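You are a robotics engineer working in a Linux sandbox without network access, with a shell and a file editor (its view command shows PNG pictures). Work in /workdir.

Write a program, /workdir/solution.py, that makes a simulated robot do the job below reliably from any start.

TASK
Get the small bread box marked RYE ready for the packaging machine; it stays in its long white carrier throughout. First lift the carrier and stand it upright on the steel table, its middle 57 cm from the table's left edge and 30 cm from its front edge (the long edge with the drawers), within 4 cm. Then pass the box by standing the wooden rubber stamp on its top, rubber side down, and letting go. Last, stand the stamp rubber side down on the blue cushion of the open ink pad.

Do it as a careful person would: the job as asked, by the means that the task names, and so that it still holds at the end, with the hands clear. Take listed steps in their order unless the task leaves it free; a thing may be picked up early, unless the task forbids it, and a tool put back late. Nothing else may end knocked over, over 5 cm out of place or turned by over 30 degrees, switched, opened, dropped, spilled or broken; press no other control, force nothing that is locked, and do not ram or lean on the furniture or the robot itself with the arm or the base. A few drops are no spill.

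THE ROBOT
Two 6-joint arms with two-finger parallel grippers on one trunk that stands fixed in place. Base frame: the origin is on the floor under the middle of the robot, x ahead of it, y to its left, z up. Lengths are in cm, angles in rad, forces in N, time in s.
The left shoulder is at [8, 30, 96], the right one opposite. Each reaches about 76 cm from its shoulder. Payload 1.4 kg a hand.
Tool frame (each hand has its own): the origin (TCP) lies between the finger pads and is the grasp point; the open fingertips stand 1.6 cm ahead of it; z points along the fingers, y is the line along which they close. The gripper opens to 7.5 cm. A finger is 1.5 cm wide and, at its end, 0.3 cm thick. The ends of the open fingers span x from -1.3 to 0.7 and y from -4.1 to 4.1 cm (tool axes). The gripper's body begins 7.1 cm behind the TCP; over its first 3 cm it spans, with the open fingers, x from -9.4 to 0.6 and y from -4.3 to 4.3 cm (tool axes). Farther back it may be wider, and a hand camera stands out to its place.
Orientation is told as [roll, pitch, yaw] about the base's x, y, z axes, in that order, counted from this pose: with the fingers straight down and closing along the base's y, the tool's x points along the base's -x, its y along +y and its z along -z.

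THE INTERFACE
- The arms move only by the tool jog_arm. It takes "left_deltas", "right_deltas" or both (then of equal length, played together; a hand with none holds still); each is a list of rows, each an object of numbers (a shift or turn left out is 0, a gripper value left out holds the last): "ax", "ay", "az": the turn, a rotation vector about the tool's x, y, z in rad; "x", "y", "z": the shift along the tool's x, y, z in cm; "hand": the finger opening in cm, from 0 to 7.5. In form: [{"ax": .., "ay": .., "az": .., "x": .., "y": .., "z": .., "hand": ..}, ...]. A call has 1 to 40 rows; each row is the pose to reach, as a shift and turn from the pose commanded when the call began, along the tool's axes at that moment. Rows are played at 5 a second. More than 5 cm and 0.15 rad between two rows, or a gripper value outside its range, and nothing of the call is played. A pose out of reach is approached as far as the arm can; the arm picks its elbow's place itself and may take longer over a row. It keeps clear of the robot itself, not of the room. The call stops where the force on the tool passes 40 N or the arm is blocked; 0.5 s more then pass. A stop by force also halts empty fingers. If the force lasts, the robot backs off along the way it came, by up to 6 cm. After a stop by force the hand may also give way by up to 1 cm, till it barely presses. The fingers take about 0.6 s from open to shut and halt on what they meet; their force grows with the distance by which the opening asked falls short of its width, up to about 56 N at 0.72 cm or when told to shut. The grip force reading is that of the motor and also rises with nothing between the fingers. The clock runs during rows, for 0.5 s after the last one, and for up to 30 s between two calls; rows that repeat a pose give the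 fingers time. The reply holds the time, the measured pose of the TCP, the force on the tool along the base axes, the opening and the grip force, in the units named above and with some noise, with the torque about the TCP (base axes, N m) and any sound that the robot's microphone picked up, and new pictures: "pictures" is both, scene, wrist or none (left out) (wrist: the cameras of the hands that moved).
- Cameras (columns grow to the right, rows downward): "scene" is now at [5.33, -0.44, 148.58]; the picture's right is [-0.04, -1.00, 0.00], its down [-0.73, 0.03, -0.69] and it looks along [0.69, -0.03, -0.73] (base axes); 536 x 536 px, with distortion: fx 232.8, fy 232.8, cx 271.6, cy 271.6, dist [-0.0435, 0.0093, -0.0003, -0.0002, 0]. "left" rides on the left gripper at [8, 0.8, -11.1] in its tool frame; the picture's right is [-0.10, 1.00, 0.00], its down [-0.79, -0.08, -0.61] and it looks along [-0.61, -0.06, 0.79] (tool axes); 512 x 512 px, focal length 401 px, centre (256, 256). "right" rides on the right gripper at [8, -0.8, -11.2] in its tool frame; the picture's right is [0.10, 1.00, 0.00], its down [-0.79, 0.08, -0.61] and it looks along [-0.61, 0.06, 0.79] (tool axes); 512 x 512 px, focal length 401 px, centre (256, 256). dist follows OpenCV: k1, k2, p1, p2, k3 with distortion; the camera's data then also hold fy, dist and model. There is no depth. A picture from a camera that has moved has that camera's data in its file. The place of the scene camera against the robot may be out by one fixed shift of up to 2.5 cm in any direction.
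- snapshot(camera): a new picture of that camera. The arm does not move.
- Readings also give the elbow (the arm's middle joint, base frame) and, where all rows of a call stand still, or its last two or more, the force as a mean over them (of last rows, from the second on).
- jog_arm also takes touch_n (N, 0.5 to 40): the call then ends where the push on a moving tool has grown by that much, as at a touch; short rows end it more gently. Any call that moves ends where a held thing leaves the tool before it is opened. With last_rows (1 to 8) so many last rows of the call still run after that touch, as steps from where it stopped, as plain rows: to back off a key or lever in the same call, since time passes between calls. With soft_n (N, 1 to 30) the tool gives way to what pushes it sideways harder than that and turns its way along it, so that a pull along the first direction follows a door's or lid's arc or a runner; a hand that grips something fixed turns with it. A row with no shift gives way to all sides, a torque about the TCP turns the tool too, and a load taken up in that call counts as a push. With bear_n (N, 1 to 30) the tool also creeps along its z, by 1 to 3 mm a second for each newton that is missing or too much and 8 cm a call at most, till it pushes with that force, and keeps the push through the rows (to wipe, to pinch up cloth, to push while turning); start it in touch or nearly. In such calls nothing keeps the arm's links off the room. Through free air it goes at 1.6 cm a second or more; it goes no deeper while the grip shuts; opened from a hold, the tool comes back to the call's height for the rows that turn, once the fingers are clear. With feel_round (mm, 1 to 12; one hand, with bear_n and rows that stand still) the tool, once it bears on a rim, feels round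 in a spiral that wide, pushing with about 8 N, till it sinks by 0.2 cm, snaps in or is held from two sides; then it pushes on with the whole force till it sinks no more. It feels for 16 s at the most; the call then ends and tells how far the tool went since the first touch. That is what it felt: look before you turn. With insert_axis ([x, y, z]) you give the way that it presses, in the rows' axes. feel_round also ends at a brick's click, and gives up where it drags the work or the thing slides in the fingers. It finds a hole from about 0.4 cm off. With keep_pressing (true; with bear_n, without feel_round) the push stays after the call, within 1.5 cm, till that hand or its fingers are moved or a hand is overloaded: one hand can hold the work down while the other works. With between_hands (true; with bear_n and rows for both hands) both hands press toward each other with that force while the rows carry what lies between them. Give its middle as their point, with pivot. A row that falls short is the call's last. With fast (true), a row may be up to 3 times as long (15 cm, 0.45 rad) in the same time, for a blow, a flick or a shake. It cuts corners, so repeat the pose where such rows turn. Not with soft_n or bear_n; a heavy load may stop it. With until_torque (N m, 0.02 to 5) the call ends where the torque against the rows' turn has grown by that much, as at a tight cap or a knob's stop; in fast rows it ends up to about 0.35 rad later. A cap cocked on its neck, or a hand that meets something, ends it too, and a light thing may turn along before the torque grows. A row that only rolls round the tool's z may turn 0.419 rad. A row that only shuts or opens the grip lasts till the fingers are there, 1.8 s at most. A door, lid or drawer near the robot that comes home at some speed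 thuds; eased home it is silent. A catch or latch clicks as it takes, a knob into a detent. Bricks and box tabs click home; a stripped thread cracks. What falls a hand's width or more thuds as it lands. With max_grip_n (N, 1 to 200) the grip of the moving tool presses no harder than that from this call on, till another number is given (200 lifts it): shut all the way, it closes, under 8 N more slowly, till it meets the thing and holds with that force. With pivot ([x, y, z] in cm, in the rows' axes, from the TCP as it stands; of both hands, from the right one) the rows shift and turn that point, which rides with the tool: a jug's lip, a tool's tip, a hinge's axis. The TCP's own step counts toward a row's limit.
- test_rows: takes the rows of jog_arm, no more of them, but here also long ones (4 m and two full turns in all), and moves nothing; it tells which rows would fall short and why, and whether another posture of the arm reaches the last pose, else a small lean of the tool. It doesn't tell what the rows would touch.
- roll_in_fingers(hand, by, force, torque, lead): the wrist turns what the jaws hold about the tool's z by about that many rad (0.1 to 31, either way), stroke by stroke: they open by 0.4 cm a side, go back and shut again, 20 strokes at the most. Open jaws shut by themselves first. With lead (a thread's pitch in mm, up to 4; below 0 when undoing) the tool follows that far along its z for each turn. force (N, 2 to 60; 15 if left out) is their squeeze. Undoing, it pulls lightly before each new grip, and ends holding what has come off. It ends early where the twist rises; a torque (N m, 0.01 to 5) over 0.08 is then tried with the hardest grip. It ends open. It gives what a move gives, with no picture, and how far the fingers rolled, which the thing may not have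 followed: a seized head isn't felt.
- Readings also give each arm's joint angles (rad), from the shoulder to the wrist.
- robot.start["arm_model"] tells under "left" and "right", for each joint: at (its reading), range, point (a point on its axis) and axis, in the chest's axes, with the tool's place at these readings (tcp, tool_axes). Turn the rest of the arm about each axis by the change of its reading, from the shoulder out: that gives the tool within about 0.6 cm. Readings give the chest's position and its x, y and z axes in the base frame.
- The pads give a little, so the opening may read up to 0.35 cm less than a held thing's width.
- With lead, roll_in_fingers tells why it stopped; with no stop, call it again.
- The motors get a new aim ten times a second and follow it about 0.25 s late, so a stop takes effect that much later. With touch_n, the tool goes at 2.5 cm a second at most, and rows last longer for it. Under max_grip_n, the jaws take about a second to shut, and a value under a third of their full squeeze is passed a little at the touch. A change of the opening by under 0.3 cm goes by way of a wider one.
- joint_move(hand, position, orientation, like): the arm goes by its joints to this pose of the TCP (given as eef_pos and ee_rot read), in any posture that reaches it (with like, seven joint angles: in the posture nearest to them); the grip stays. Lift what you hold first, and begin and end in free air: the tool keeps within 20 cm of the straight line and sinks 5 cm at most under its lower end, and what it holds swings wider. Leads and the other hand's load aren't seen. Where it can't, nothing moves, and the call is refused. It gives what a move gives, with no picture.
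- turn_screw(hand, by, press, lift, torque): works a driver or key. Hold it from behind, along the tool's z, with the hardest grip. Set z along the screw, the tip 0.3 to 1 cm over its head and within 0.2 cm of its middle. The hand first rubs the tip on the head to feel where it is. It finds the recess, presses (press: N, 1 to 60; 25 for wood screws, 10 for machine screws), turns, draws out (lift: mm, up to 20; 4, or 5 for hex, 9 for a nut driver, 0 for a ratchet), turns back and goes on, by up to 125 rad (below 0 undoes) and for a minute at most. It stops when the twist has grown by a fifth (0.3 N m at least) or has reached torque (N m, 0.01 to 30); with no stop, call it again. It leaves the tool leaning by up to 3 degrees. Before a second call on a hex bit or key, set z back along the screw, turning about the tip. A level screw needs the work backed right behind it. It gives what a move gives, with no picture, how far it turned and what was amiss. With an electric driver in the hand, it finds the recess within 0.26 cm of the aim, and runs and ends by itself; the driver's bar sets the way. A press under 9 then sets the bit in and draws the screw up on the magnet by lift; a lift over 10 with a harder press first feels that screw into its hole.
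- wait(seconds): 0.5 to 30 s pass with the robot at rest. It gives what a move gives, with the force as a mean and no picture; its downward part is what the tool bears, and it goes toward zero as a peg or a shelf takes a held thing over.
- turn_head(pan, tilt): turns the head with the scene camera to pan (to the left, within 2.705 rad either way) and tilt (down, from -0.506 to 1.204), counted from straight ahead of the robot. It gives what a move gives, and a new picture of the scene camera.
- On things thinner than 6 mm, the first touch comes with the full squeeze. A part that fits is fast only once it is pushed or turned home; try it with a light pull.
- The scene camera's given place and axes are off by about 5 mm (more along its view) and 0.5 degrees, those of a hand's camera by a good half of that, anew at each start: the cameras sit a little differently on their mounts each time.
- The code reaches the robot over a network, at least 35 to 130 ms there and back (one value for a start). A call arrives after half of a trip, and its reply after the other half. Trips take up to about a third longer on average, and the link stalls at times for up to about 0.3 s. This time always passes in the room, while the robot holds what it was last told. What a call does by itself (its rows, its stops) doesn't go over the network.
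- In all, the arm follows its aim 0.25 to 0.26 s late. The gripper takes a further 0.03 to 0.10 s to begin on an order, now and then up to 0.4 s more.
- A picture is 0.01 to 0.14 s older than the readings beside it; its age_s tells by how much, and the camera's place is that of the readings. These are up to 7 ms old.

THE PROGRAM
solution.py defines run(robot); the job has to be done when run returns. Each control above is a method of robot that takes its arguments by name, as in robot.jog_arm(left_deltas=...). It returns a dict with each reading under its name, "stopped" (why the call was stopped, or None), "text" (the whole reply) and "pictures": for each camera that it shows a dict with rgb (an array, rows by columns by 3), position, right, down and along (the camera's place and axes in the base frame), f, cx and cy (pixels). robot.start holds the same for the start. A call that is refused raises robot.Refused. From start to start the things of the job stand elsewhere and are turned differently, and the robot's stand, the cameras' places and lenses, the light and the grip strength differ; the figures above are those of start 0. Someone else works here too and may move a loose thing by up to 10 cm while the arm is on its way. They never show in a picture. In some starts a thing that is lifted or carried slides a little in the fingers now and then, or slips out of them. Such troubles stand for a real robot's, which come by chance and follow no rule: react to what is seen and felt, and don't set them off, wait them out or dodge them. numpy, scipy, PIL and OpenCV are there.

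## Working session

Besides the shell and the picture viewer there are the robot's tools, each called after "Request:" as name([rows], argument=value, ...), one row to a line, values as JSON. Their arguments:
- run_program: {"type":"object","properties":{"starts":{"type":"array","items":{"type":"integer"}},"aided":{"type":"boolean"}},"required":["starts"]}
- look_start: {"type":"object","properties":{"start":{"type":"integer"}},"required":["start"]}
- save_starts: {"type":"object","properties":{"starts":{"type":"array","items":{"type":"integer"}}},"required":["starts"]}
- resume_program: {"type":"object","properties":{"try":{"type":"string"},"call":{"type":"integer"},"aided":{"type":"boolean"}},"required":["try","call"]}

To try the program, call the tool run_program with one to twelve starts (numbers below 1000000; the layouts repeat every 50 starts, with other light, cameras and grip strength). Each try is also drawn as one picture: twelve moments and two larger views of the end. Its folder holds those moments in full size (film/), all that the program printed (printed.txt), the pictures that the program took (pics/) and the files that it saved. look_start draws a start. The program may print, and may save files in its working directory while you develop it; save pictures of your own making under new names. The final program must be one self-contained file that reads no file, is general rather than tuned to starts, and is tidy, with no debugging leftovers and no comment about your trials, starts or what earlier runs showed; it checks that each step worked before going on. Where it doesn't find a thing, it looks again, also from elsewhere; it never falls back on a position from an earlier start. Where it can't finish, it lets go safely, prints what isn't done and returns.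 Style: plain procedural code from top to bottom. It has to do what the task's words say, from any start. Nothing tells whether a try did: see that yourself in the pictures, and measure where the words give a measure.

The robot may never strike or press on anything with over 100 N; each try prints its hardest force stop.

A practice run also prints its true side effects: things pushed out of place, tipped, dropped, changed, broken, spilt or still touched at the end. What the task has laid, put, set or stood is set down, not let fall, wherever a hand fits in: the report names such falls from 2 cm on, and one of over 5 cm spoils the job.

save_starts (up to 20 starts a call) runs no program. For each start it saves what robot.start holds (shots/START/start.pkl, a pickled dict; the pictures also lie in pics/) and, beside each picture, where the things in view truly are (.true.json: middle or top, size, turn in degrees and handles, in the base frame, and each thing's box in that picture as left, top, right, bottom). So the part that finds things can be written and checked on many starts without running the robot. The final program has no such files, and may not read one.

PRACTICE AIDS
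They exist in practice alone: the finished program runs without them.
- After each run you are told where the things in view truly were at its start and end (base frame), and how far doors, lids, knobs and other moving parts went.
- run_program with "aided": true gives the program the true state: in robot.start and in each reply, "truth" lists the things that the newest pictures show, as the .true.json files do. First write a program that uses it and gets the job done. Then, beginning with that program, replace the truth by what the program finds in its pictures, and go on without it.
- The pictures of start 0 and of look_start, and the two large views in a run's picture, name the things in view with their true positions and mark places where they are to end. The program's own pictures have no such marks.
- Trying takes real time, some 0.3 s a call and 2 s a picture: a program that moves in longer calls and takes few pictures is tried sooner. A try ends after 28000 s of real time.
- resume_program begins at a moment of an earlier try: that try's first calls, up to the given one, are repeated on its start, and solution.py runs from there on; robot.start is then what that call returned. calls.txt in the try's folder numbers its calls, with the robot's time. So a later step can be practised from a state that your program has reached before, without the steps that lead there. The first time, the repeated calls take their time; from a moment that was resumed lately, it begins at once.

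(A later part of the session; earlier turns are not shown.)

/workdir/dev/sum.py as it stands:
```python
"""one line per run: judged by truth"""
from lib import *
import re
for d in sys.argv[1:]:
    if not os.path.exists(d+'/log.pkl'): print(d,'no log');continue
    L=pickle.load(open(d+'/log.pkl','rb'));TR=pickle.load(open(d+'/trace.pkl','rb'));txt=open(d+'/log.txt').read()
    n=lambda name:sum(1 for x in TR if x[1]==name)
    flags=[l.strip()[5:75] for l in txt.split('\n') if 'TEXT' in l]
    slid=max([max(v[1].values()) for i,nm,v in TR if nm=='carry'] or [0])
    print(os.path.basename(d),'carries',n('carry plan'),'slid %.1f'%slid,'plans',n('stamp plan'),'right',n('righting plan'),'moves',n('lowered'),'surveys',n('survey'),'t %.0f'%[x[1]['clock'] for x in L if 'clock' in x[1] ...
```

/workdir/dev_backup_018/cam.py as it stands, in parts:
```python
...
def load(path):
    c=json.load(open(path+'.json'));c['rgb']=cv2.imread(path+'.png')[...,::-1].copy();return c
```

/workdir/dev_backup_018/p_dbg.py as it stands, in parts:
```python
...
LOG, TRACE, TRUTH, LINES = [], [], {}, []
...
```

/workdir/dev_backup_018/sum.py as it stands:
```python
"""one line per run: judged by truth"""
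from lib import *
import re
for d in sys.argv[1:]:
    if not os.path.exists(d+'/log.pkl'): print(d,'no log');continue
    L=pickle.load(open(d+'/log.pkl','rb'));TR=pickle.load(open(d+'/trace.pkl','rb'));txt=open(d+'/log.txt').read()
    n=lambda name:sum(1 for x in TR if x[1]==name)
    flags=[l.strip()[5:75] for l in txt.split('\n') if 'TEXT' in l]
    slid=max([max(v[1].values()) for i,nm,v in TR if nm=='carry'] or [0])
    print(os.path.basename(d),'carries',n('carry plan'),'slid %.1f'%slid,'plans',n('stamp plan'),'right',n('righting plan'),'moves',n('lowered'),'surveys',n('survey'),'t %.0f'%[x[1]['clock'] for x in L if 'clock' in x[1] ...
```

```bash
cd /workdir/dev; cat p_move.py p_plan.py
```

```text
# ---------------------------------------------------------------- keeping clear of things

def obstacles(with_stamp=True):
    """What stands in the way, as blocks: a level pose, half widths, and the height of the top."""
    def block(frame, x, y, half, top):
        return (frame[0] + frame[1] @ [x, y, 0.0], frame[1]), np.array(half), TABLE_Z + top

    blocks = [block(box, 0, 0, [BOX_HALF, BOX_HALF], BOX_TOP) for box in scene.get("boxes", [])]
    if "table" in scene:
        blocks.append(block(scene["table"], 50, -100, [50, 100], 0.0))
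    if "carrier" in scene:
        blocks.append(block(scene["carrier"], 0, 0, CARRIER_HALF, FRONT_WALL_TOP))
        blocks.append(block(scene["carrier"], 0, END_WALL_Y["right"], [CARRIER_HALF[0], 0.5], RIGHT_WALL_TOP))
    if "cushion" in scene:
        blocks.append(block(scene["cushion"], 0, 0, PAD_HALF, CUSHION_TOP + 0.2))
    if with_stamp and "stamp" in scene:
        foot, knob = scene["stamp"][0], knob_of(scene["stamp"])
        frame = (foot + knob) / 2, turn(bearing(knob - foot))
        blocks.append(block(frame, 0, 0, [gap((foot,), (knob,)) / 2 + 3, 3], max(knob[2], foot[2]) + 2 - TABLE_Z))
    return blocks


def lift_needed(pose, points, blocks, margin):
    """How far a tool pose must rise for these points of the tool's frame to clear the blocks by a margin."""
    points = pose[0] + points @ pose[1].T
    lift = -np.inf
    for frame, half, top in blocks:
        over = np.all(np.abs((points - frame[0]) @ frame[1][:, :2]) < half + margin, axis=1)
        lift = max(lift, top + margin - points[over, 2].min(initial=np.inf))
    return lift


def hop(hand, start, goal, points, blocks, margin=3.0):
    """Waypoints along the straight line from start to goal, raised just enough to pass over the blocks."""
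    line = [between(start, goal, share) for share in np.linspace(0, 1, 25)]
    droop = 1.0 + max(state["reads_high"][hand], 0.0)
    heights = np.array([pose[0][2] + max(lift_needed(pose, points, blocks, margin) + droop, 0) for pose in line])
    for first, last in itertools.combinations(range(len(line)), 2):
        chord = np.linspace(heights[first], heights[last], last - first + 1)
        heights[first:last + 1] = np.maximum(heights[first:last + 1], chord)
    return [(np.r_[pose[0][:2], height], pose[1]) for pose, height in zip(line, heights)] + [goal]


# ---------------------------------------------------------------- moving

def measured(hand):
    reading = state["reading"]
    return np.array(reading[hand + "_eef_pos"]), from_readings(reading[hand + "_ee_rot"])


def opening(hand):
    return state["reading"][hand + "_gripper_width"]


def paced(paths, step, caution):
    """Poses for the rows along the hands' paths from where they are commanded now, easing in and out.

    An arm that is nearly stretched strays from its readings unless it goes slowly.
    """
    fine, lengths = {}, []
    for hand, path in paths.items():
        path, shares = [state["aim"][hand]] + path, np.linspace(0, 1, 2 + 24 // len(path))[1:]
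        path = fine[hand] = path[:1] + [in_reach(hand, between(*ends, share))
                                        for ends in zip(path, path[1:]) for share in shares]
        root = np.sqrt([max(spare_reach(hand, pose), 0.1) + 0.05 for pose in path])
        lengths += [np.abs(np.diff(8.0 * root - caution * step / root)) + 1e-6,
                    [np.linalg.norm(b[0] - a[0]) for a, b in zip(path, path[1:])],
                    [32 * Rotation.from_matrix(b[1] @ a[1].T).magnitude() for a, b in zip(path, path[1:])]]
    marks = np.r_[0, np.cumsum(np.max(lengths, axis=0))]
    speeds = np.r_[0.5, np.ones(int(marks[-1] / step)), 0.6, 0.25] if marks[-1] > 0.1 else np.ones(1)
    stops = np.interp(marks[-1] * np.cumsum(speeds) / speeds.sum(), marks, np.arange(len(marks)))
    legs = np.minimum(stops.astype(int), len(marks) - 2)
    return {hand: [between(path[leg], path[leg + 1], stop - leg) for leg, stop in zip(legs, stops)]
            for hand, path in fine.items()}


def follow(paths, step=3.0, width=None, hold=0, caution=9.0, **options):
    """Command the hands along lists of poses. False if a call was cut short."""
    aim, grip = state["aim"], {} if width is None else {"hand": width}
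    paths = {hand: path + path[-1:] * hold for hand, path in paced(paths, step, caution).items()}
    for first in range(0, max(map(len, paths.values())), 40):
        for hand, path in paths.items():
            rows = [relative(aim[hand], pose) for pose in path[first:first + 40]]
            rows = [[*shift.tolist(), *Rotation.from_matrix(axes).as_rotvec().tolist()] for shift, axes in rows]
            options[hand + "_deltas"] = [dict(zip(("x", "y", "z", "ax", "ay", "az"), row), **grip) for row in rows]
        reading = state["reading"] = state["robot"].jog_arm(**options)
        if reading["stopped"] or "out of reach" in reading["text"]:
            aim.update({hand: measured(hand) for hand in paths})
            state["adrift"].update(paths)
            return False
        aim.update({hand: path[first:first + 40][-1] for hand, path in paths.items()})
    return True


def send(goals, **options):
    return follow({hand: [goal] for hand, goal in goals.items()}, **options)


def settle(goals, within):
    """Make up for what the soft joints fall short of their goals in free air."""
    for _ in range(3):
        errors = {hand: goal[0] - measured(hand)[0] for hand, goal in goals.items()}
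        errors = {hand: error for hand, error in errors.items() if np.linalg.norm(error) > within}
        if not errors:
            break
        if any(np.linalg.norm(state["aim"][hand][0] - measured(hand)[0]) > 2.5 for hand in errors):
            return False
        if not send({hand: shifted(state["aim"][hand], 0.8 * error) for hand, error in errors.items()}, step=1.5):
            return False
    return True


def lower_onto(hand, goal):
    """Go down in short steps, keeping over the goal, until the hand no longer follows or has lost its hold."""
    for step in range(25):
        before = measured(hand)[0]
        aside = np.clip(0.7 * (goal[0] - before) * [1, 1, 0], -1.5, 1.5)
        send({hand: shifted(state["aim"][hand], aside - UP)}, step=0.7)
        height = measured(hand)[0][2]
        borne = before[2] - height < 0.5 and (height < goal[0][2] + 2 or height > state["aim"][hand][0][2] + 3)
        if opening(hand) < 1.0 or (step and borne):
            return


def travel(goals):
    """Take empty hands to their goals, over whatever is in the way."""
    goals = {hand: in_reach(hand, goal, 1.2) for hand, goal in goals.items()}
    return any(follow({hand: hop(hand, state["aim"][hand], goal, HAND_POINTS, obstacles(), margin)
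                       for hand, goal in goals.items()}, step=4.0) for margin in (3.0, 6.0))


def set_jaws(hands, width, **options):
    return send({hand: state["aim"][hand] for hand in hands}, width=width, hold=3, **options)


def let_go(hands):
    """Stop pushing on what is held, and open the jaws. A free hand rests where it is commanded to."""
    send({hand: measured(hand) for hand in hands}, step=1.5)
    set_jaws(hands, OPEN)
    state["aim"].update({hand: measured(hand) for hand in state["adrift"].intersection(hands)})


def park(hands=HANDS):
    """Take the hands up and aside, out of the head's view of the table.

    After a call that was cut short the commanded pose is known only roughly; a move by the joints sets it anew.
    """
    goals = {hand: (np.array([28.0, 48.0 * side, 110.0]), attitude(35, 25 * side))
             for hand, side in zip(HANDS, (1, -1)) if hand in hands}
    away = {hand: goal for hand, goal in goals.items() if np.linalg.norm(goal[0] - measured(hand)[0]) > 4}
    if away and not travel(away):
        return
    for hand in sorted(state["adrift"].intersection(hands)):
        angles = Rotation.from_matrix(goals[hand][1] @ from_readings(np.zeros(3))).as_euler("xyz")
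        state["reading"] = state["robot"].joint_move(hand=hand, position=goals[hand][0].tolist(),
                                                     orientation=angles.tolist(),
                                                     like=list(state["reading"][hand + "_joint angles"]))
        state["aim"][hand] = goals[hand]
        state["adrift"].remove(hand)


# ---------------------------------------------------------------- looking

def look(camera):
    view = prepared(state["robot"].snapshot(camera=camera)["pictures"][camera])
    if camera == "scene":
        view["eye"] -= state["head_shift"]
    return view


def correct_head(shift):
    """Take a further shift off the place of the head's camera, and off all that it has seen."""
    state["head_shift"] = state["head_shift"] + shift
    for name, known in scene.items():
        scene[name] = [shifted(box, -shift) for box in known] if name == "boxes" else shifted(known, -shift)


def levelled(hand, pose):
    """A level thing's pose as a hand saw it, freed of the tilt by which that hand's readings are off."""
    error, tcp = spin(np.cross(pose[1][:, 2], UP)), measured(hand)[0]
    return tcp + error @ (pose[0] - tcp), turn(yaw_of((None, error @ pose[1])))


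def first_unsearched(poses):
    """The first of these poses near which no hand has looked for the stamp in vain."""
    return next((pose for pose in poses if all(gap(pose, other) > 4 for other in state["searched"])), None)


def note_things(view):
    """Enter what this picture of the head shows into the scene."""
    if "table" not in scene:
        table = table_corner(view)
        found = table and carrier_from_afar(view, table, height_spread=2.0)
        if not found:
            return {}
        correct_head(UP * (found[0][0][2] - TABLE_Z))
        view["eye"] -= state["head_shift"]
        scene["table"] = table_corner(view) or table
    seen = dict(zip(("carrier", "lid"), carrier_from_afar(view, scene["table"]) or ()))
    seen["cushion"] = cushion_from_afar(view, scene["table"])
    if "lid" in seen:
        seen["boxes"] = [box for box in loose_boxes(view, scene["table"]) if gap(box, seen["lid"]) > 9]
        seen["stamp"] = first_unsearched(stamp_from_afar(view, scene["table"], seen["boxes"] + [seen["lid"]]))
    return {name: pose for name, pose in seen.items() if pose is not None}


def survey(*needed):
    """Look the table over with the hands aside, in further directions till all that is needed has been seen."""
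    park()
    seen = {}
    for pan, tilt in HEAD_VIEWS:
        state["reading"] = state["robot"].turn_head(pan=pan, tilt=tilt)
        view = prepared(state["reading"]["pictures"]["scene"])
        view["eye"] -= state["head_shift"]
        seen = {**note_things(view), **seen}
        if all(name in seen for name in needed):
            break
    if "stamp" not in needed and "stamp" in scene and scene["stamp"][0][2] > TABLE_Z + 1:
        seen.pop("stamp", None)
    scene.update(seen)
    trace("survey", seen)
    return all(name in seen for name in needed)


# ---------------------------------------------------------------- carrying the carrier

def carrier_goal():
    return scene["table"][0] + scene["table"][1] @ [GOAL_FROM_FRONT, -GOAL_FROM_LEFT, 0.0]


def off_goal():
    return np.linalg.norm((scene["carrier"][0] - carrier_goal())[:2])


def wall_grip(hand, dip):
    """A pinch on an end wall, in the carrier's frame, with the inner finger just over the front wall."""
    depth = np.interp(dip, (15, 35), (2.9, 4.2)) if hand == "left" else 4.0
    slope = np.radians(dip)
    z = FRONT_WALL_TOP + (0.0 if hand == "left" else 0.4) - depth * np.tan(slope) + 0.65 / np.cos(slope)
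    return np.array([FRONT_WALL_BACK + depth, END_WALL_Y[hand], z]), attitude(dip, 0)


def plan_carry():
    """The pose to stand the carrier in and the grips to hold it by, which keep both arms within reach."""
    goal = carrier_goal()
    nearer = unit((SWIVEL["left"] - goal) * [1, 1, 0])
    others = [block for block in obstacles() if block[2] > TABLE_Z and gap(block[0], scene["carrier"]) > 19]
    rim = rectangle_outline(CARRIER_HALF)(UP)[::4, :3]
    plans = []
    for short, yaw in itertools.product(np.arange(0, 3.5, 0.4), range(-4, 17, 4)):
        end = goal + short * nearer, scene["table"][1] @ turn(yaw)
        cost = 0.4 * short ** 2 + 0.04 * abs(yaw) + sum(2.0 * (lift_needed(end, rim, others, m) > 0) for m in (0.5, 1.5))
        grips = {}
        for hand, dips, weight in (("left", (35, 30, 25, 20, 15), 0.04), ("right", (30, 20, 10), 0.015)):
            costs = [weight * (dips[0] - dip) + min(strain(hand, placed(end, wall_grip(hand, dip))), 99)
                     for dip in dips]
            cost, grips[hand] = cost + min(costs), wall_grip(hand, dips[np.argmin(costs)])
        plans.append((cost, end, grips))
    return min(plans, key=lambda plan: plan[0])[1:]


def carrier_by_hands():
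    """Bring both hands before the carrier and measure it against each. None if it isn't found."""
    for back, height in ((14.0, 15.0), (17.0, 15.5), (15.0, 17.0)):
        carrier = scene["carrier"]
        travel({hand: placed(carrier, (np.array([-back, y, height]), attitude(43, 0)))
                for hand, y in zip(HANDS, (13.0, -12.5))})
        scene.update(zip(("carrier", "lid"), carrier_from_afar(look("scene"), scene["table"]) or ()))
        if gap(carrier, scene["carrier"]) < 2:
            seen = {hand: carrier_close(look(hand), scene["carrier"]) for hand in HANDS}
            if all(seen.values()) and gap(*seen.values()) < 7:
                seen = {hand: (levelled(hand, pose)[0], pose[1]) for hand, pose in seen.items()}
                state["reads_high"] = {hand: pose[0][2] - TABLE_Z for hand, pose in seen.items()}
                correct_head((scene["carrier"][0] - between(*seen.values(), 0.5)[0]) * [1, 1, 0])
                return seen
    return None


def pinch_walls(seen, grips):
    """Take hold of both end walls of the carrier as each hand has seen it."""
    above = {}
    for hand, grip in grips.items():
        level = seen[hand][0], turn(yaw_of(seen[hand]))
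        above[hand] = placed(level, shifted(grip, 3.0 * UP))[0], between(level, seen[hand], 0.8)[1] @ grip[1]
    if not (follow({hand: [backed_off((pose[0], state["aim"][hand][1]), 12.0, 3.5), backed_off(pose, 4.0, 2.8), pose]
                    for hand, pose in above.items()}, step=2.5) and settle(above, 0.5)):
        return False
    send({hand: shifted(state["aim"][hand], -3.7 * UP) for hand in HANDS}, step=1.0)
    set_jaws(HANDS, 0.0, max_grip_n=200)
    return all(0.4 < opening(hand) < 1.3 for hand in HANDS)


def within_reach(frame, grips):
    """The frame, drawn toward the robot as far as the arms need in order to hold it."""
    nearer = unit((SWIVEL["left"] - frame[0]) * [1, 1, 0])
    for short in np.arange(0, 12, 0.2):
        trial = shifted(frame, nearer * short)
        if all(spare_reach(hand, placed(trial, grip)) > 0.15 for hand, grip in grips.items()):
            break
    return trial


def wall_level(hand, grip):
    """How high the nearest bolt lies in the hand's picture, in cm: it sinks as the wall slides in the fingers."""
    if opening(hand) < 0.4:
        return None
    view, tool = look(hand), measured(hand)
    view.update(eye=placed(grip, relative(tool, (view["eye"], tool[1])))[0], axes=view["axes"] @ tool[1] @ grip[1].T)
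    return bolt_level(view, BOLTS[0 if hand == "left" else 6])


def lift_and_stand(end, grips):
    """Carry the pinched carrier low over the table and stand it down. False if it slid in a hand on the way.

    The moves are brisk, because a loaded arm that lingers behind its command counts as blocked.
    """
    start = scene["carrier"]
    held = {hand: relative(start, measured(hand)) for hand in HANDS}
    levels = {hand: wall_level(hand, grips[hand]) for hand in HANDS}
    trim, slid = dict.fromkeys(HANDS, 0.0), dict.fromkeys(HANDS, 0.0)

    def raised(frame, height):
        return within_reach(shifted(frame, height * UP), held)

    def holding(hand, frame):
        return shifted(placed(frame, held[hand]), slid[hand] * UP)

    def bearing_up(hand, frame):
        return shifted(against_sag(hand, holding(hand, frame), LOAD_PER_HAND), trim[hand] * UP)

    first, last = raised(start, CARRY_HEIGHT), raised(end, CARRY_HEIGHT)
    shares = np.linspace(0, 1, int(gap(first, last) / 4.5 + 1.6))
    for frame in [raised(start, 2.0)] + [between(first, last, share) for share in shares]:
        if not send({hand: bearing_up(hand, frame) for hand in HANDS}, step=2.4, caution=0):
            break
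        for hand in HANDS:
            trim[hand] = np.clip(trim[hand] + 0.4 * (holding(hand, frame)[0] - measured(hand)[0])[2], -1.5, 2.0)
            level = wall_level(hand, grips[hand])
            if opening(hand) < 0.4 or levels[hand] is not None:
                slid[hand] = CARRY_HEIGHT if level is None else max(levels[hand] - level, 0.0)
        trace("carry", (levels, slid))
        if max(slid.values()) > 1.2:
            break
    else:
        frame = raised(end, -0.3)
        follow({hand: [bearing_up(hand, raised(end, 1.0)), holding(hand, frame)] for hand in HANDS},
               step=1.8, caution=0)
    scene["carrier"] = np.r_[frame[0][:2], TABLE_Z], frame[1]
    for _ in range(2):
        floors = {hand: TABLE_Z + held[hand][0][2] + slid[hand] for hand in HANDS if opening(hand) > 0.4}
        if any(measured(hand)[0][2] > floor + 0.5 for hand, floor in floors.items()):
            send({hand: (np.r_[measured(hand)[0][:2], floor - 0.5], measured(hand)[1])
                  for hand, floor in floors.items()}, step=1.5, caution=0)
    return max(slid.values()) <= 1.2


def release_walls():
    let_go(HANDS)
    follow({hand: [backed_off(measured(hand), 2.0, 4.5), backed_off(measured(hand), 12.0, 7.0)] for hand in HANDS},
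           step=2.0)


def place_carrier():
    """The first step. True once the carrier has been lifted and stands in its place."""
    lifted = False
    for attempt in range(10):
        seen = carrier_by_hands()
        trace("carrier by hands", seen)
        end, grips = plan_carry()
        trace("carry plan", (end, grips))
        carried = False
        if seen:
            if pinch_walls(seen, grips):
                lifted, carried = True, lift_and_stand(end, grips)
            release_walls()
        if not survey("carrier"):
            return False
        trace("off goal", scene["carrier"][0] - carrier_goal())
        if lifted and (carried or attempt > 4) and off_goal() < min(3.1 + 0.15 * attempt, 4.0):
            return True
    return False


# ---------------------------------------------------------------- planning the stamp's way

def on_knob(knob, axes):
    return knob - axes @ KNOB_IN_TOOL, axes


def stance_cost(hand, pose, blocks):
    """The cost of holding the knob at this tool pose, by the arm's posture and by how near it comes to things."""
    cost = strain(hand, shifted(pose, 2.0 * UP))
    if np.isfinite(cost):
        cost += 4.0 * np.exp(-spare_reach(hand, shifted(pose, (3.5 + max(state["reads_high"][hand], 0)) * UP)) / 1.2)
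        points = HAND_POINTS + (HAND_POINTS[:, 2:] > -4) * (3.0 * UP @ pose[1]) * (dip_of(pose) > 45)
        poses = pose, drawn_back(pose, 4.0), drawn_back(pose, 8.0)
        for margin, penalty in ((3.0, 0.5), (2.0, 1.5), (1.0, np.inf)):
            if all(lift_needed(each, points, blocks, margin) <= 0 for each in poses):
                break
            cost += penalty
    return cost


def stance_costs(hand, foot, blocks):
    """For each dip and heading, the cost of holding the stamp with this hand while it stands at this place."""
    costs = np.full((len(DIPS), len(HEADINGS)), np.inf)
    for (row, dip), (column, heading) in itertools.product(enumerate(DIPS), enumerate(HEADINGS)):
        askew = heading - bearing(foot - SWIVEL[hand])
        if abs(askew) <= 48:
            pose = on_knob(foot + KNOB_Z * UP, attitude(dip, heading))
            costs[row, column] = stance_cost(hand, pose, blocks) + 0.0006 * askew ** 2 + 0.003 * (dip - 38) ** 2
    return costs


def missed_cost(hand, dip):
    """The extra cost of a pick that is like one that has just failed."""
    return sum(1.5 + 2.0 * (abs(dip - tried) < 3) for other, tried in state["missed"] if other == hand)


def free_spots(blocks):
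    """Places near the table's front where the stamp can be set down on its way."""
    table = scene["table"]
    spots = [table[0] + table[1] @ [x, -y, 0.0] for x in (6.0, 12.0) for y in np.arange(11.0, 85.0, 9.0)]
    raised = [block for block in blocks if block[2] > TABLE_Z]
    return [spot for spot in spots if lift_needed((spot, np.eye(3)), np.zeros((1, 3)), raised, 6.0) < 0]


def plan_righting():
    """A move that stands the lying stamp up, or else one that lays it down handier for that. None if there is none."""
    stamp, blocks, plans = scene["stamp"], obstacles(with_stamp=False), []
    spots = free_spots(blocks)
    for hand, dip, askew in itertools.product(HANDS, STEEP_DIPS, (0, -30, 30, 150, 180, 210)):
        pick = on_knob(knob_of(stamp), attitude(dip, bearing(stamp[1][:, 2]) + askew))
        cost = stance_cost(hand, pick, blocks) + missed_cost(hand, dip) + 0.04 * abs(wrap(askew)) + 0.02 * (92 - dip)
        if not np.isfinite(cost):
            continue
        for spot in spots:
            outward = bearing(spot - SWIVEL[hand])
            for heading in range(-45, 46, 15) if askew == 0 and dip > 80 else ():
                put = on_knob(spot + KNOB_Z * UP, attitude(dip - tilt_of(stamp) + 7, heading))
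                plans.append((cost + stance_cost(hand, put, blocks), (hand, "table", spot, pick[1], put[1])))
            for heading in outward + np.arange(-90, 91, 30):
                knob = spot + UP * HANDLE[:, 1].max() + 3.0 * turn(heading - askew)[:, 0]
                put = on_knob(knob, attitude(dip, heading))
                then = min(strain(other, on_knob(knob, attitude(85, bearing(knob - SWIVEL[other])))) for other in HANDS)
                extra = 8.0 + then + 0.0004 * wrap(heading - askew - outward, 360) ** 2
                if np.isfinite(extra):
                    foot = placed(put, relative(pick, stamp))[0]
                    plans.append((cost + extra + stance_cost(hand, put, blocks), (hand, "table", foot, pick[1], put[1])))
    cost, plan = min(plans, key=lambda plan: plan[0], default=(np.inf, None))
    trace("righting plan", plan and (cost, *plan[:3], dip_of(plan[2:4]), heading_of(plan[2:4]), dip_of(plan[3:]), heading_of(plan[3:])))
    return plan if np.isfinite(cost) else None


def plan_stamp(passed):
    """The first move of the cheapest way to the box's lid, unless it is passed, and on to the cushion, or None.

    The knob is round, so each move may turn the stamp; in the end it has to lie along the cushion.
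    """
    stamp, lid, cushion = scene["stamp"], scene["lid"], scene.get("cushion")
    blocks = obstacles(with_stamp=False)
    places = [("here", stamp[0], 0.0)]
    places += [("table", spot, 1.0 * (relative(scene["table"], (spot, UP))[0][0] < 9)) for spot in free_spots(blocks)]
    if not passed:
        places += [("lid", lid[0], 0.0)] + [("lid", lid[0] + off * unit((SWIVEL[hand] - lid[0]) * [1, 1, 0]), off ** 2 / 4)
                                            for hand in HANDS for off in (1.4, 2.7)]
    if cushion:
        places.append(("cushion", cushion[0], 0.0))
    kinds = np.array([kind for kind, _, _ in places])
    stances = np.array([[stance_costs(hand, foot, blocks) for _, foot, _ in places] for hand in HANDS])
    stances[:, 0] += np.array([[missed_cost(hand, dip) for dip in DIPS] for hand in HANDS])[..., None]
    turns = np.rint((HEADINGS - HEADINGS[:, None]) / 10).astype(int) % 18
    # moves[hand, from, to, dip, heading at the pick, heading at the place]
    moves = stances[:, :, None, :, :, None] + stances[:, None, :, :, None, :] + 3.0
    moves += np.array([extra for _, _, extra in places])[:, None, None, None]
    moves[:, :, 0] = np.inf
    by_turn = np.stack([moves[..., turns == k].min(axis=(0, 3, 4), initial=np.inf) for k in range(18)], axis=-1)
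    onward = (np.arange(18)[:, None] + np.arange(18)) % 18

    def costs_on(arrived, through):
        """For each place and turn so far, the cost still to come for a stamp that has just been stood there."""
        costs = arrived
        for _ in range(3):
            leaving = (by_turn[:, :, None] + costs[:, onward]).min(axis=(1, 3))
            costs = np.where(np.isin(kinds, through)[:, None], leaving, arrived)
        return costs, leaving

    to_come = np.full((len(places), 18), np.inf)
    if cushion:
        askew = np.abs(wrap(yaw_of(stamp) + 10 * np.arange(18) - yaw_of(cushion)))
        to_come[-1] = np.where(askew < 11, 0.1 * askew, np.inf)
    to_come, leaving = costs_on(to_come, ["table"])
    if not passed:
        yaws = np.radians(yaw_of(stamp) + 10 * np.arange(18) - yaw_of(lid))
        depths = RUBBER_HALF @ np.abs([np.cos(yaws), np.sin(yaws)])
        fronts = np.array([gap((foot,), lid) for _, foot, _ in places])[:, None] + depths
        on_lid = np.minimum(leaving, 100.0) + np.maximum(fronts - BOX_HALF + 2.2, 0.0) ** 2
        to_come = costs_on(np.where((kinds == "lid")[:, None], on_lid, np.inf), ["table"])[0]
    first = moves[:, 0] + to_come[:, turns][:, None]
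    if not np.isfinite(first.min()):
        return None
    hand, place, dip, pick, put = np.unravel_index(first.argmin(), first.shape)
    trace("stamp plan", (HANDS[hand], places[place][0], places[place][1], DIPS[dip], HEADINGS[pick], HEADINGS[put], first.min()))
    return HANDS[hand], *places[place][:2], attitude(DIPS[dip], HEADINGS[pick]), attitude(DIPS[dip], HEADINGS[put])
```

```bash
cd /workdir/dev; cat p_job.py p_dbg.py
```

```text
# ---------------------------------------------------------------- moving the stamp

def sight_target(hand, kind, foot, axes):
    """Measure the cushion or the lid with the empty hand, or give None if it isn't found.

    Gives by how much this hand's readings differ from the scene there, and the yaw that the stamp needs, if any.
    """
    for back in (0.0, 4.0):
        if kind == "cushion":
            travel({hand: backed_off(on_knob(foot + KNOB_Z * UP, axes), 4.5 + back, 0.5 + back / 2)})
            known = scene["cushion"]
            seen = cushion_close(look(hand), known, 4.5)
        else:
            over = np.r_[foot[:2], TABLE_Z + 15.0], attitude(43, heading_of((foot, axes)))
            travel({hand: backed_off(over, 15.0 + back, 0.0)})
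            known = scene["carrier"]
            seen = carrier_close(look(hand), known)
        trace(kind + " close", seen)
        if seen:
            seen = levelled(hand, seen)
            return seen[0] - known[0], yaw_of(seen) if kind == "cushion" else None
    return (UP * state["reads_high"][hand], None) if kind == "lid" else None


def sight_stamp(hand, axes):
    """Measure the stamp against the hand from a little way off. None if it isn't as the move was planned for."""
    expected = scene["stamp"]
    ground = expected[0] + UP * (state["reads_high"][hand] - 2.0 * lying(expected))
    pose = on_knob(knob_of(expected), axes if lying(expected) else attitude(40, heading_of((None, axes))))
    for distance in (1.0, 1.4):
        travel({hand: backed_off(pose, *distance * np.array((6.0, 11.0) if lying(expected) else (11.0, 6.5)))})
        stamp, quality = stamp_anyhow(look(hand), ground)
        trace("stamp first", (stamp, quality))
        if quality > GOOD_FIT:
            break
    else:
        state["searched"].append(scene.pop("stamp"))
        return None
    if not lying(stamp):
        stamp = levelled(hand, stamp)
    if not (lying(stamp) or lying(expected)):
        state["reads_high"][hand] = np.clip(stamp[0][2] - expected[0][2], -2.5, 3.5)
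    if gap((knob_of(stamp),), (knob_of(expected),)) > 4.5 or stamp[1][:, 2] @ expected[1][:, 2] < 0.93:
        scene["stamp"] = shifted(stamp, -UP * state["reads_high"][hand])
        return None
    return stamp


def grip_knob(hand, stamp, axes):
    """Close in on the knob, looking again at each step, and grip it. Gives the stamp's pose in the tool, or None."""
    in_tool = KNOB_IN_TOOL + [0.0, 0.0, 1.6 * lying(stamp)]
    goal = drawn_back((knob_of(stamp) - axes @ in_tool, axes), 3.7)
    follow({hand: [drawn_back(goal, 3.3), goal]}, step=2.0)
    stamp, quality = stamp_close(look(hand), stamp, 2.5)
    for slack in (1.0, 1.0, 1.0, 1.2, 1.5, 2.0):
        trace("stamp near", (stamp, quality))
        if quality < FAIR_FIT:
            break
        error = knob_of(stamp) - placed(measured(hand), (in_tool, axes))[0]
        if np.all(np.abs(error @ axes) < slack * np.array([0.45, 0.4, 0.7])):
            held = relative(measured(hand), stamp)
            if lying(stamp):
                lower_onto(hand, shifted(measured(hand), -UP))
                send({hand: measured(hand)})
            set_jaws([hand], 0.0, max_grip_n=45)
            if 2.3 < opening(hand) < 3.5:
                return held
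            let_go([hand])
            break
        goal = shifted(measured(hand), error)
        if not (send({hand: shifted(state["aim"][hand], error)}, step=1.5) and settle({hand: goal}, 0.3)):
            break
        stamp, quality = stamp_again(look(hand), stamp)
    state["missed"].append((hand, dip_of((None, axes))))
    send({hand: drawn_back(state["aim"][hand], 8.5)}, step=2.0)
    return None


def holding_stamp(hand):
    return opening(hand) > 1.0


def stamp_in_tool(hand, held):
    """The held stamp's pose in the tool's frame, measured anew, since it may have slid."""
    stamp, quality = stamp_again(look(hand), placed(measured(hand), held))
    trace("stamp held", (stamp, quality))
    return relative(measured(hand), stamp) if quality > GOOD_FIT else held


def carry_stamp(hand, held, goal, margin):
    """Draw the held stamp back, take it over what is in the way, and bring it in toward the goal from the front."""
    points = np.vstack([HAND_POINTS, held[0] + rectangle_outline(BLOCK_HALF)(UP)[::3, :3] @ held[1].T])
    start, blocks = state["aim"][hand], obstacles(with_stamp=False)
    leave, enter = (backed_off(pose, 13.0 * (pose[0][2] > TABLE_Z + 15), 0.0) for pose in (start, goal))
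    legs = [start, goal] if gap(start, goal) < 12 else [start, leave, enter, goal]
    path = [pose for ends in zip(legs, legs[1:]) for pose in hop(hand, *ends, points, blocks, margin)[:-1]]
    return follow({hand: path + [goal]}, step=2.5)


def target_shift(kind):
    """How far someone has moved the cushion or the lid, as far as the head can tell past the arm."""
    if kind == "table":
        return np.zeros(3)
    view = look("scene")
    if kind == "cushion":
        seen = {"cushion": cushion_from_afar(view, scene["table"])}
    else:
        seen = dict(zip(("carrier", "lid"), carrier_from_afar(view, scene["table"]) or ()))
    trace("target now", (seen.get(kind), scene[kind]))
    if not (seen.get(kind) and 2.5 < gap(seen[kind], scene[kind]) < 13):
        return np.zeros(3)
    shift = seen[kind][0] - scene[kind][0]
    scene.update(seen)
    return shift


def put_stamp(hand, held, foot, axes, kind, yaw):
    """Carry the held stamp to a place and set it down, turned to a yaw if one is given. Gives its pose, or None."""
    def tool_pose():
        stamp = None, axes @ held[1]
        lean = np.cross(stamp[1][:, 2], UP) * (not lying(stamp))
        lean *= max(1 - 0.12 / max(np.linalg.norm(lean), 1e-6), 0)
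        twist = 0.0 if yaw is None else np.clip(wrap(yaw - yaw_of(stamp)), -15, 15)
        turned = turn(twist) @ spin(lean) @ axes
        return foot - turned @ held[0], turned

    for margin in (2.5, 5.0, 7.0):
        arrived = carry_stamp(hand, held, shifted(tool_pose(), 3.2 * UP), margin)
        if not holding_stamp(hand):
            return None
        held = stamp_in_tool(hand, held)
        if arrived:
            break
    if arrived:
        foot = foot + target_shift(kind)
        goal = tool_pose()
        send({hand: shifted(goal, 2.6 * UP)}, step=1.5)
    else:
        goal = np.r_[measured(hand)[0][:2], TABLE_Z + KNOB_Z], measured(hand)[1]
    lower_onto(hand, goal)
    trace("lowered", None)
    return placed(measured(hand), held) if holding_stamp(hand) else None


def rests_on_cushion(stamp, cushion, eye):
    """Whether the whole rubber is on the cushion, by one picture of both."""
    height = (stamp[0] - cushion[0]) @ cushion[1][:, 2]
    sight = stamp[0] - eye
    foot, axes = relative(cushion, (stamp[0] - 0.6 * sight * height / (sight @ cushion[1][:, 2]), stamp[1]))
    overhang = np.abs(foot[:2]) + np.abs(axes[:2, :2]) @ RUBBER_HALF - CUSHION_HALF
    trace("on cushion", (foot, yaw_of((foot, axes)), height, overhang))
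    return abs(height) < 1.3 and overhang.max() < -0.15


def check_stamp(hand, stamp, kind, height, offset):
    """Draw back from the released stamp and note where it is. True if it stands upright on the target."""
    start = state["aim"][hand]
    send({hand: backed_off(start, 5.0, 1.0)}, step=2.0)
    for back, up, dip in ((8.0, 1.5, max(dip_of(start), 30)), (11.0, 5.5, 42)):
        send({hand: (backed_off(start, back, up)[0], attitude(dip, heading_of(start)))}, step=2.0)
        view = look(hand)
        seen, quality = stamp_close(view, stamp, 2.5)
        trace("stamp put", (seen, quality))
        if quality < GOOD_FIT or tilt_of(seen) > 18:
            continue
        scene["stamp"] = np.r_[(levelled(hand, seen)[0] - offset)[:2], height], turn(yaw_of(seen))
        if kind == "table":
            return True
        if kind == "lid":
            return np.abs(relative(scene["lid"], scene["stamp"])[0][:2]).max() < 4.0
        cushion = cushion_close(view, shifted(scene["cushion"], offset), 2.5, seen)
        if cushion and rests_on_cushion(seen, cushion, view["eye"]):
            return True
    return False


def move_stamp(hand, kind, foot, pick_axes, put_axes):
    """One pick and place. True if the stamp is then seen to stand where it should."""
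    park([other for other in HANDS if other != hand])
    target = kind == "table" or sight_target(hand, kind, foot, put_axes)
    stamp = target and sight_stamp(hand, pick_axes)
    held = stamp and grip_knob(hand, stamp, pick_axes)
    if not held:
        return False
    offset, yaw = (UP * state["reads_high"][hand], None) if kind == "table" else target
    del scene["stamp"]
    state.update(missed=[], searched=[])
    send({hand: shifted(state["aim"][hand], 3.0 * UP)}, step=1.5)
    stamp = holding_stamp(hand) and put_stamp(hand, stamp_in_tool(hand, held), foot + offset, put_axes, kind, yaw)
    let_go([hand])
    if stamp and not lying(stamp):
        return check_stamp(hand, stamp, kind, foot[2], offset)
    send({hand: backed_off(state["aim"][hand], 3.0, 7.0)}, step=2.0)
    return False


def find_stamp():
    """Enter the likeliest pose of the stamp into the scene: where the head sees it, or else on the lid or the pad."""
    if not survey("carrier", "stamp"):
        guess = first_unsearched([scene[name] for name in ("lid", "cushion") if name in scene])
        if guess:
            scene["stamp"] = guess
    return "stamp" in scene


def bring_stamp(kind):
    """Stand the stamp on the lid or on the cushion, by as many moves as that takes."""
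    for _ in range(16):
        if "stamp" not in scene and not find_stamp():
            return False
        plan = plan_righting() if lying(scene["stamp"]) else plan_stamp(passed=kind == "cushion")
        if plan is None:
            state["searched"].append(scene.pop("stamp"))
        elif move_stamp(*plan):
            if plan[1] == kind:
                return True
        elif "stamp" in scene:
            known = scene["stamp"]
            survey("carrier", kind)
            scene["stamp"] = known
    return False


# ---------------------------------------------------------------- the job

def do_job(undone):
    """Take the steps in their order, striking each off the list once it is seen to be done."""
    send({hand: shifted(measured(hand), 9.0 * UP) for hand in HANDS})
    send({hand: (np.r_[measured(hand)[0][:2], 110.0], attitude(35, 0)) for hand in HANDS})
    if not (survey("carrier") and place_carrier()):
        return
    undone.remove(STEPS[0])
    if not bring_stamp("lid"):
        return
    undone.remove(STEPS[1])
    if not (survey("carrier", "cushion") and bring_stamp("cushion")):
        return
    undone.remove(STEPS[2])
    if survey("carrier") and off_goal() > 4.2 and not place_carrier():
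        undone.append(STEPS[0])


def set_down_and_let_go():
    """Lower whatever the hands hold till it is borne, and open them."""
    state["aim"] = {hand: measured(hand) for hand in HANDS}
    hands = [hand for hand in HANDS if opening(hand) < OPEN - 1]
    if hands:
        send({hand: shifted(measured(hand), -16.0 * UP) for hand in hands}, step=1.0, touch_n=10)
        let_go(hands)
        send({hand: backed_off(measured(hand), 6.0, 6.0) for hand in hands}, step=2.0)


def run(robot):
    scene.clear()
    state.update(robot=robot, reading=robot.start, head_shift=np.zeros(3), reads_high=dict.fromkeys(HANDS, 0.0),
                 adrift=set(HANDS), missed=[], searched=[])
    state["aim"] = {hand: measured(hand) for hand in HANDS}
    undone = list(STEPS)
    try:
        do_job(undone)
    except robot.Refused as refusal:
        print("A call was refused:", refusal)
    set_down_and_let_go()
    park()
    print("Not done: " + "; ".join(undone) if undone else "Done.")


# ---------------------------------------------------------------- development only
import pickle, traceback
DEBUG = 0
LOG, TRACE, TRUTH, LINES = [], [], {}, []
def fmt(x):
    if isinstance(x, dict): return '{' + ', '.join('%s: %s' % (k, fmt(v)) for k, v in x.items()) + '}'
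    if isinstance(x, tuple) and len(x) == 2 and getattr(x[1], 'shape', 0) == (3, 3):
        return '<%.1f %.1f %.1f y%.0f t%.0f>' % (*x[0], yaw_of(x), tilt_of(x))
    if isinstance(x, (tuple, list)): return '(' + ', '.join(map(fmt, x)) + ')'
    if isinstance(x, np.ndarray): return str(x.round(2).tolist())
    if isinstance(x, (float, np.floating)): return '%.2f' % x
    return str(x)
def trace(name, value):
    TRACE.append((len(LOG) - 1, name, pickle.loads(pickle.dumps(value)))); LINES.append('>> %s %s' % (name, fmt(value)))
class Spy:
    def __init__(self, robot):
        self.robot = robot; self.start = robot.start; self.Refused = robot.Refused
        self.note('start', {}, robot.start)
    def note(self, name, kw, r):
        LOG.append((name, {k: v for k, v in r.items() if k != 'pictures'}, list(r.get('pictures') or {}), dict(state.get('aim', {}))))
        n = len(LOG) - 1
        if name == 'jog_arm':
            for h in HANDS:
                if h + '_deltas' in kw:
                    R = from_readings(r[h + '_ee_rot'])
                    LINES.append('#%d %s %s dip %.0f hd %.0f q %.2f Fz %.0f w %.2f t %.0f' % (n, h[0], fmt(np.round(r[h + '_eef_pos'], 1)), np.degrees(np.arcsin(-R[2, 2])), bearing(np.cross(R[:, 1], UP)), r[h + '_joint angles'][3], r[h + '_force'][2], r[h + '_gripper_width'], r['clock']))
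        elif name != 'start':
            LINES.append('#%d %s %s' % (n, name, list(kw.values())))
        for l in r['text'].split('\n'):
            if not l.startswith(('clock', 'left_', 'right_', 'chest', 'head', 'stops so far', 'taken')) and 'joints allow' not in l: LINES.append('   TEXT ' + l[:170])
        for t in r.get('truth', []):
            key = t['name'] + ('T' if 'top' in t else '')
            if key in ('walled loaf carrier', 'rubber stamp', 'ink padT', 'small white bread box', 'bread block'):
                now = (t.get('centre') or t['top'], t.get('yaw'), t.get('tilt'))
                if TRUTH.get(key) != now: LINES.append('      = %s %s y%s t%s' % (key, *now))
                TRUTH[key] = now
    def __getattr__(self, name):
        def call(**kw):
            r = getattr(self.robot, name)(**kw); self.note(name, kw, r); return r
        return call
_run = run
def run(robot):
    try: _run(Spy(robot))
    except Exception:
        LINES.append(traceback.format_exc()); print('CRASH', traceback.format_exc()[-400:])
    finally:
        pickle.dump(LOG, open('log.pkl', 'wb')); pickle.dump(TRACE, open('trace.pkl', 'wb')); open('log.txt', 'w').write('\n'.join(LINES) + '\n')
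```

```bash
cd /workdir/dev; python3 sum.py ../runs/025_*; ls ../runs | tail -30
```

```text
025_start100 carries 1 slid 0.0 plans 3 right 0 moves 3 surveys 4 t 211 [] 
025_start101 carries 1 slid 0.1 plans 3 right 0 moves 3 surveys 5 t 234 [] 
025_start105 carries 1 slid 0.0 plans 3 right 0 moves 3 surveys 4 t 196 [] 
025_start113 carries 1 slid 0.0 plans 2 right 0 moves 2 surveys 4 t 169 [] 
025_start119 carries 1 slid 0.4 plans 3 right 0 moves 3 surveys 4 t 202 [] 
025_start66 carries 1 slid 0.0 plans 2 right 0 moves 2 surveys 4 t 159 [] 
025_start68 carries 1 slid 0.0 plans 3 right 0 moves 3 surveys 4 t 204 [] 
025_start75 carries 1 slid 0.5 plans 2 right 0 moves 2 surveys 4 t 159 [] 
025_start76 carries 1 slid 0.0 plans 3 right 0 moves 3 surveys 4 t 199 [] 
025_start77 carries 1 slid 0.1 plans 4 right 0 moves 4 surveys 4 t 244 [] 
025_start78 carries 1 slid 0.0 plans 3 right 0 moves 3 surveys 4 t 198 [] 
025_start79 carries 2 slid 0.3 plans 3 right 0 moves 3 surveys 5 t 272 ['stopped in row 5 (left hand): the held thing left the tool; the comman'] 
020_start57
020_start58
020_start59
020_start60
020_start61
020_start62
021_start63
021_start64
021_start65
021_start66
021_start67
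021_start68
021_start69
021_start70
021_start71
021_start72
021_start73
021_start74
025_start100
025_start101
025_start105
025_start113
025_start119
025_start66
025_start68
025_start75
025_start76
025_start77
025_start78
025_start79
```

```bash
cd /workdir/dev; cat > t_moved.py <<'E'
import pickle, glob, sys, numpy as np
n=0
for d in sorted(glob.glob('../runs/0[12]*_start*')):
    try: LOG = pickle.load(open(d+'/log.pkl','rb'))
    except Exception: continue
    first={}; touched=False; sgrip=False; out=[]
    if 'truth' not in LOG[0][1]: continue
    n+=1
    for i,(name,r,*_) in enumerate(LOG):
        w=[r.get(h+'_gripper_width',7.5) for h in ('left','right')]
        if max(w)<2: touched=True
        if 2<min(w)<4 and max(w)>7: sgrip=True
        for t in r.get('truth',[]):
            key=t['name']+('T' if 'top' in t else '')
            p=np.array(t.get('centre') or t.get('top') or [0,0,0])
            if key not in first: first[key]=p; continue
            if 'carrier' in key or 'rye' in key:
                if touched: continue
            if 'stamp' in key and sgrip: continue
            if np.linalg.norm(p-first[key])>1.0:
                out.append((i,key,first[key].tolist(),p.tolist())); first[key]=p
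    if out: print(d,out[:3])
print(n)
E
python3 t_moved.py; grep -n "TEXT" ../runs/025_start79/log.txt | head; sed -n '/carry plan/,/off goal/p' ../runs/025_start79/log.txt | head -70
```

```text
../runs/017_start24 [(14, 'walled loaf carrier', [49.5, -1.1, 92.9], [49.8, -0.1, 92.9])]
82
67:   TEXT stopped in row 5 (left hand): the held thing left the tool; the commanded pose is now the measured one
>> carry plan (<71.7 -4.8 86.0 y0 t0>, {left: <-2.0 19.0 10.4 y180 t120>, right: <-1.9 -18.6 10.7 y180 t120>})
#11 l [46.6, 14.5, 98.0] dip 33 hd -1 q 2.07 Fz -1 w 7.50 t 26
#11 r [47.0, -24.5, 99.0] dip 31 hd -0 q 2.19 Fz -1 w 7.50 t 26
      = bread block [80.0, -40.0, 91.9] yNone tNone
      = small white bread box [76.0, 36.0, 91.5] y-92.0 t0
#12 l [47.1, 14.2, 98.4] dip 32 hd -1 q 2.05 Fz -1 w 7.50 t 28
#12 r [47.6, -24.4, 99.8] dip 30 hd -0 q 2.17 Fz -2 w 7.50 t 28
#13 l [47.4, 14.1, 95.4] dip 32 hd -1 q 2.13 Fz 4 w 7.50 t 30
#13 r [47.8, -24.3, 96.7] dip 30 hd -0 q 2.25 Fz 2 w 7.50 t 30
#14 l [47.5, 14.0, 95.2] dip 32 hd -1 q 2.13 Fz 3 w 0.80 t 32
#14 r [47.7, -24.1, 96.5] dip 30 hd -0 q 2.27 Fz 0 w 0.82 t 32
      = walled loaf carrier [48.5, -5.4, 92.9] y0.0 t0
#15 snapshot ['left']
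#16 snapshot ['right']
#17 l [47.5, 13.8, 96.5] dip 32 hd -1 q 2.08 Fz -8 w 0.80 t 34
#17 r [47.7, -24.2, 97.8] dip 30 hd -1 q 2.22 Fz -10 w 0.80 t 34
      = walled loaf carrier [48.4, -5.6, 94.0] y0.0 t1
#18 snapshot ['left']
#19 snapshot ['right']
>> carry ({left: 1.36, right: 0.51}, {left: 0.00, right: 0.00})
#20 l [47.5, 13.8, 98.4] dip 32 hd -1 q 2.03 Fz -8 w 0.80 t 35
#20 r [47.8, -24.3, 99.7] dip 30 hd -1 q 2.16 Fz -9 w 0.80 t 35
      = walled loaf carrier [48.5, -5.6, 95.9] y0.0 t1
#21 snapshot ['left']
#22 snapshot ['right']
>> carry ({left: 1.36, right: 0.51}, {left: 0.00, right: 0.00})
#23 l [51.7, 13.9, 99.6] dip 31 hd -1 q 1.86 Fz -8 w 0.80 t 37
#23 r [52.2, -24.2, 100.8] dip 29 hd -1 q 1.99 Fz -7 w 0.80 t 37
      = walled loaf carrier [52.8, -5.5, 97.1] y0.0 t0
#24 snapshot ['left']
#25 snapshot ['right']
>> carry ({left: 1.36, right: 0.51}, {left: 0.00, right: 0.00})
#26 l [56.2, 13.8, 99.4] dip 31 hd -1 q 1.68 Fz -8 w 0.80 t 39
#26 r [56.6, -24.2, 100.6] dip 29 hd -1 q 1.81 Fz -8 w 0.80 t 39
      = walled loaf carrier [57.3, -5.6, 96.9] y0.0 t1
#27 snapshot ['left']
#28 snapshot ['right']
>> carry ({left: 1.36, right: 0.51}, {left: 0.00, right: 0.00})
#29 l [60.6, 14.0, 99.2] dip 31 hd -1 q 1.46 Fz -9 w 0.80 t 41
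#29 r [61.2, -23.9, 100.7] dip 29 hd -1 q 1.58 Fz -6 w 0.80 t 41
      = walled loaf carrier [61.8, -5.4, 96.7] y0.0 t0
#30 snapshot ['left']
      = walled loaf carrier [61.8, -5.5, 96.7] y0.0 t0
#31 snapshot ['right']
>> carry ({left: 1.36, right: 0.51}, {left: 0.01, right: 0.32})
#32 l [66.7, 13.7, 104.2] dip 23 hd -0 q 1.16 Fz -0 w 0.00 t 44
#32 r [64.7, -24.2, 98.6] dip 33 hd 2 q 1.33 Fz -1 w 0.80 t 44
   TEXT stopped in row 5 (left hand): the held thing left the tool; the commanded pose is now the measured one
      = walled loaf carrier [64.3, -6.2, 93.7] y3.0 t3
#33 r [65.0, -24.2, 97.2] dip 32 hd 1 q 1.39 Fz 1 w 0.80 t 45
      = walled loaf carrier [64.5, -6.2, 93.0] y4.0 t1
#34 l [66.7, 13.7, 104.2] dip 23 hd -0 q 1.16 Fz 0 w 0.00 t 46
#34 r [65.0, -24.3, 97.2] dip 32 hd 2 q 1.39 Fz -2 w 0.80 t 46
#35 l [66.7, 13.7, 104.2] dip 23 hd -0 q 1.16 Fz -0 w 7.47 t 48
#35 r [65.3, -24.3, 97.6] dip 31 hd 2 q 1.39 Fz -0 w 7.45 t 48
      = walled loaf carrier [64.5, -6.2, 92.9] y4.0 t0
#36 l [55.1, 13.7, 111.0] dip 22 hd -0 q 1.52 Fz 3 w 7.47 t 51
#36 r [53.9, -24.6, 104.9] dip 30 hd 2 q 1.78 Fz 3 w 7.45 t 51
#37 l [28.1, 48.0, 109.9] dip 35 hd 25 q 2.00 Fz -5 w 7.47 t 54
#37 r [28.2, -48.0, 110.0] dip 34 hd -25 q 2.00 Fz -2 w 7.45 t 54
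#38 joint_move ['left', [28.0, 48.0, 110.0], [2.7755575615628914e-17, -0.9599310885968811, 0.43633231299858233], [-0.829, -0.541, 0.0, 1.995, 0.764, 1.258, -0.23]]
#39 joint_move ['right', [28.0, -48.0, 110.0], [-2.7755575615628914e-17, -0.9599310885968811, -0.43633231299858233], [-0.84, -0.55, 0.0, 2.002, 0.752, 1.239, -0.229]]
#40 turn_head [0.08, 0.87]
>> survey {carrier: <65.2 -6.1 86.0 y4 t0>, lid: <65.6 -5.8 97.5 y3 t0>, cushion: <64.9 33.1 87.4 y98 t0>, boxes: (<76.9 36.6 86.0 y0 t0>, <81.1 -39.3 86.0 y10 t0>), stamp: <46.5 23.3 86.0 y19 t0>}
>> off goal [-6.48, -1.31, -0.0]
>> carry plan (<71.4 -4.8 86.0 y0 t0>, {left: <-2.0 19.0 10.4 y180 t120>, right: <-1.9 -18.6 10.7 y180 t120>})
#45 l [61.2, 12.9, 98.2] dip 32 hd 3 q 1.36 Fz -0 w 7.47 t 68
#45 r [63.7, -25.1, 99.0] dip 32 hd 3 q 1.44 Fz -2 w 7.45 t 68
#46 l [61.7, 12.9, 98.3] dip 32 hd 3 q 1.34 Fz -1 w 7.47 t 69
#47 l [62.1, 12.8, 95.2] dip 31 hd 3 q 1.43 Fz 2 w 7.47 t 71
```

```bash
cd /workdir/dev; cat exp.sh build.sh; cat sum.py; ls; awk 'length>120 {print FILENAME": "FNR": "length}' p_head.py p_geo.py p_see.py p_find.py p_move.py p_plan.py p_job.py
```

```text
cd /workdir/dev; cat p_head.py p_geo.py p_see.py p_find.py p_move.py p_plan.py p_job.py p_dbg.py $1 > ../solution.py
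cd /workdir/dev; cat p_head.py p_geo.py p_see.py p_find.py p_move.py p_plan.py p_job.py p_dbg.py > ../solution.py
"""one line per run: judged by truth"""
from lib import *
import re
for d in sys.argv[1:]:
    if not os.path.exists(d+'/log.pkl'): print(d,'no log');continue
    L=pickle.load(open(d+'/log.pkl','rb'));TR=pickle.load(open(d+'/trace.pkl','rb'));txt=open(d+'/log.txt').read()
    n=lambda name:sum(1 for x in TR if x[1]==name)
    flags=[l.strip()[5:75] for l in txt.split('\n') if 'TEXT' in l]
    slid=max([max(v[1].values()) for i,nm,v in TR if nm=='carry'] or [0])
    print(os.path.basename(d),'carries',n('carry plan'),'slid %.1f'%slid,'plans',n('stamp plan'),'right',n('righting plan'),'moves',n('lowered'),'surveys',n('survey'),'t %.0f'%[x[1]['clock'] for x in L if 'clock' in x[1]][-1],flags,'CRASH' if 'Traceback' in txt else '')
aim.py
ba.py
base.py
brief.sh
build.sh
cal.py
cal_stamp.py
cam.py
e.py
e1.py
e2.py
e3.py
e4.py
e5.py
ed.py
exp.sh
kin.py
lib.py
m.png
mm.py
mont.py
old_job.txt
p_aid.py
p_dbg.py
p_find.py
p_geo.py
p_head.py
p_job.py
p_move.py
p_plan.py
p_see.py
pnp1.py
reach.py
scan.py
show.py
stiff.py
sum.py
t_again.py
t_block.py
t_car.py
t_close.py
t_cush.py
t_err.py
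t_goal.py
t_head.py
t_light.py
t_moved.py
t_onc.py
t_one.py
t_p1.py
t_plan.py
t_reach.py
t_rect.py
t_right.py
t_sfar.py
t_stamp.py
t_syn.py
t_tab.py
tab.py
x1.py
x2.py
z.png
z1.png
z2.png
z3.png
z4.png
zoom.py
p_head.py: 50: 121
p_find.py: 362: 121
p_plan.py: 30: 121
p_plan.py: 227: 121
p_plan.py: 229: 136
p_plan.py: 243: 123
p_plan.py: 281: 129
```

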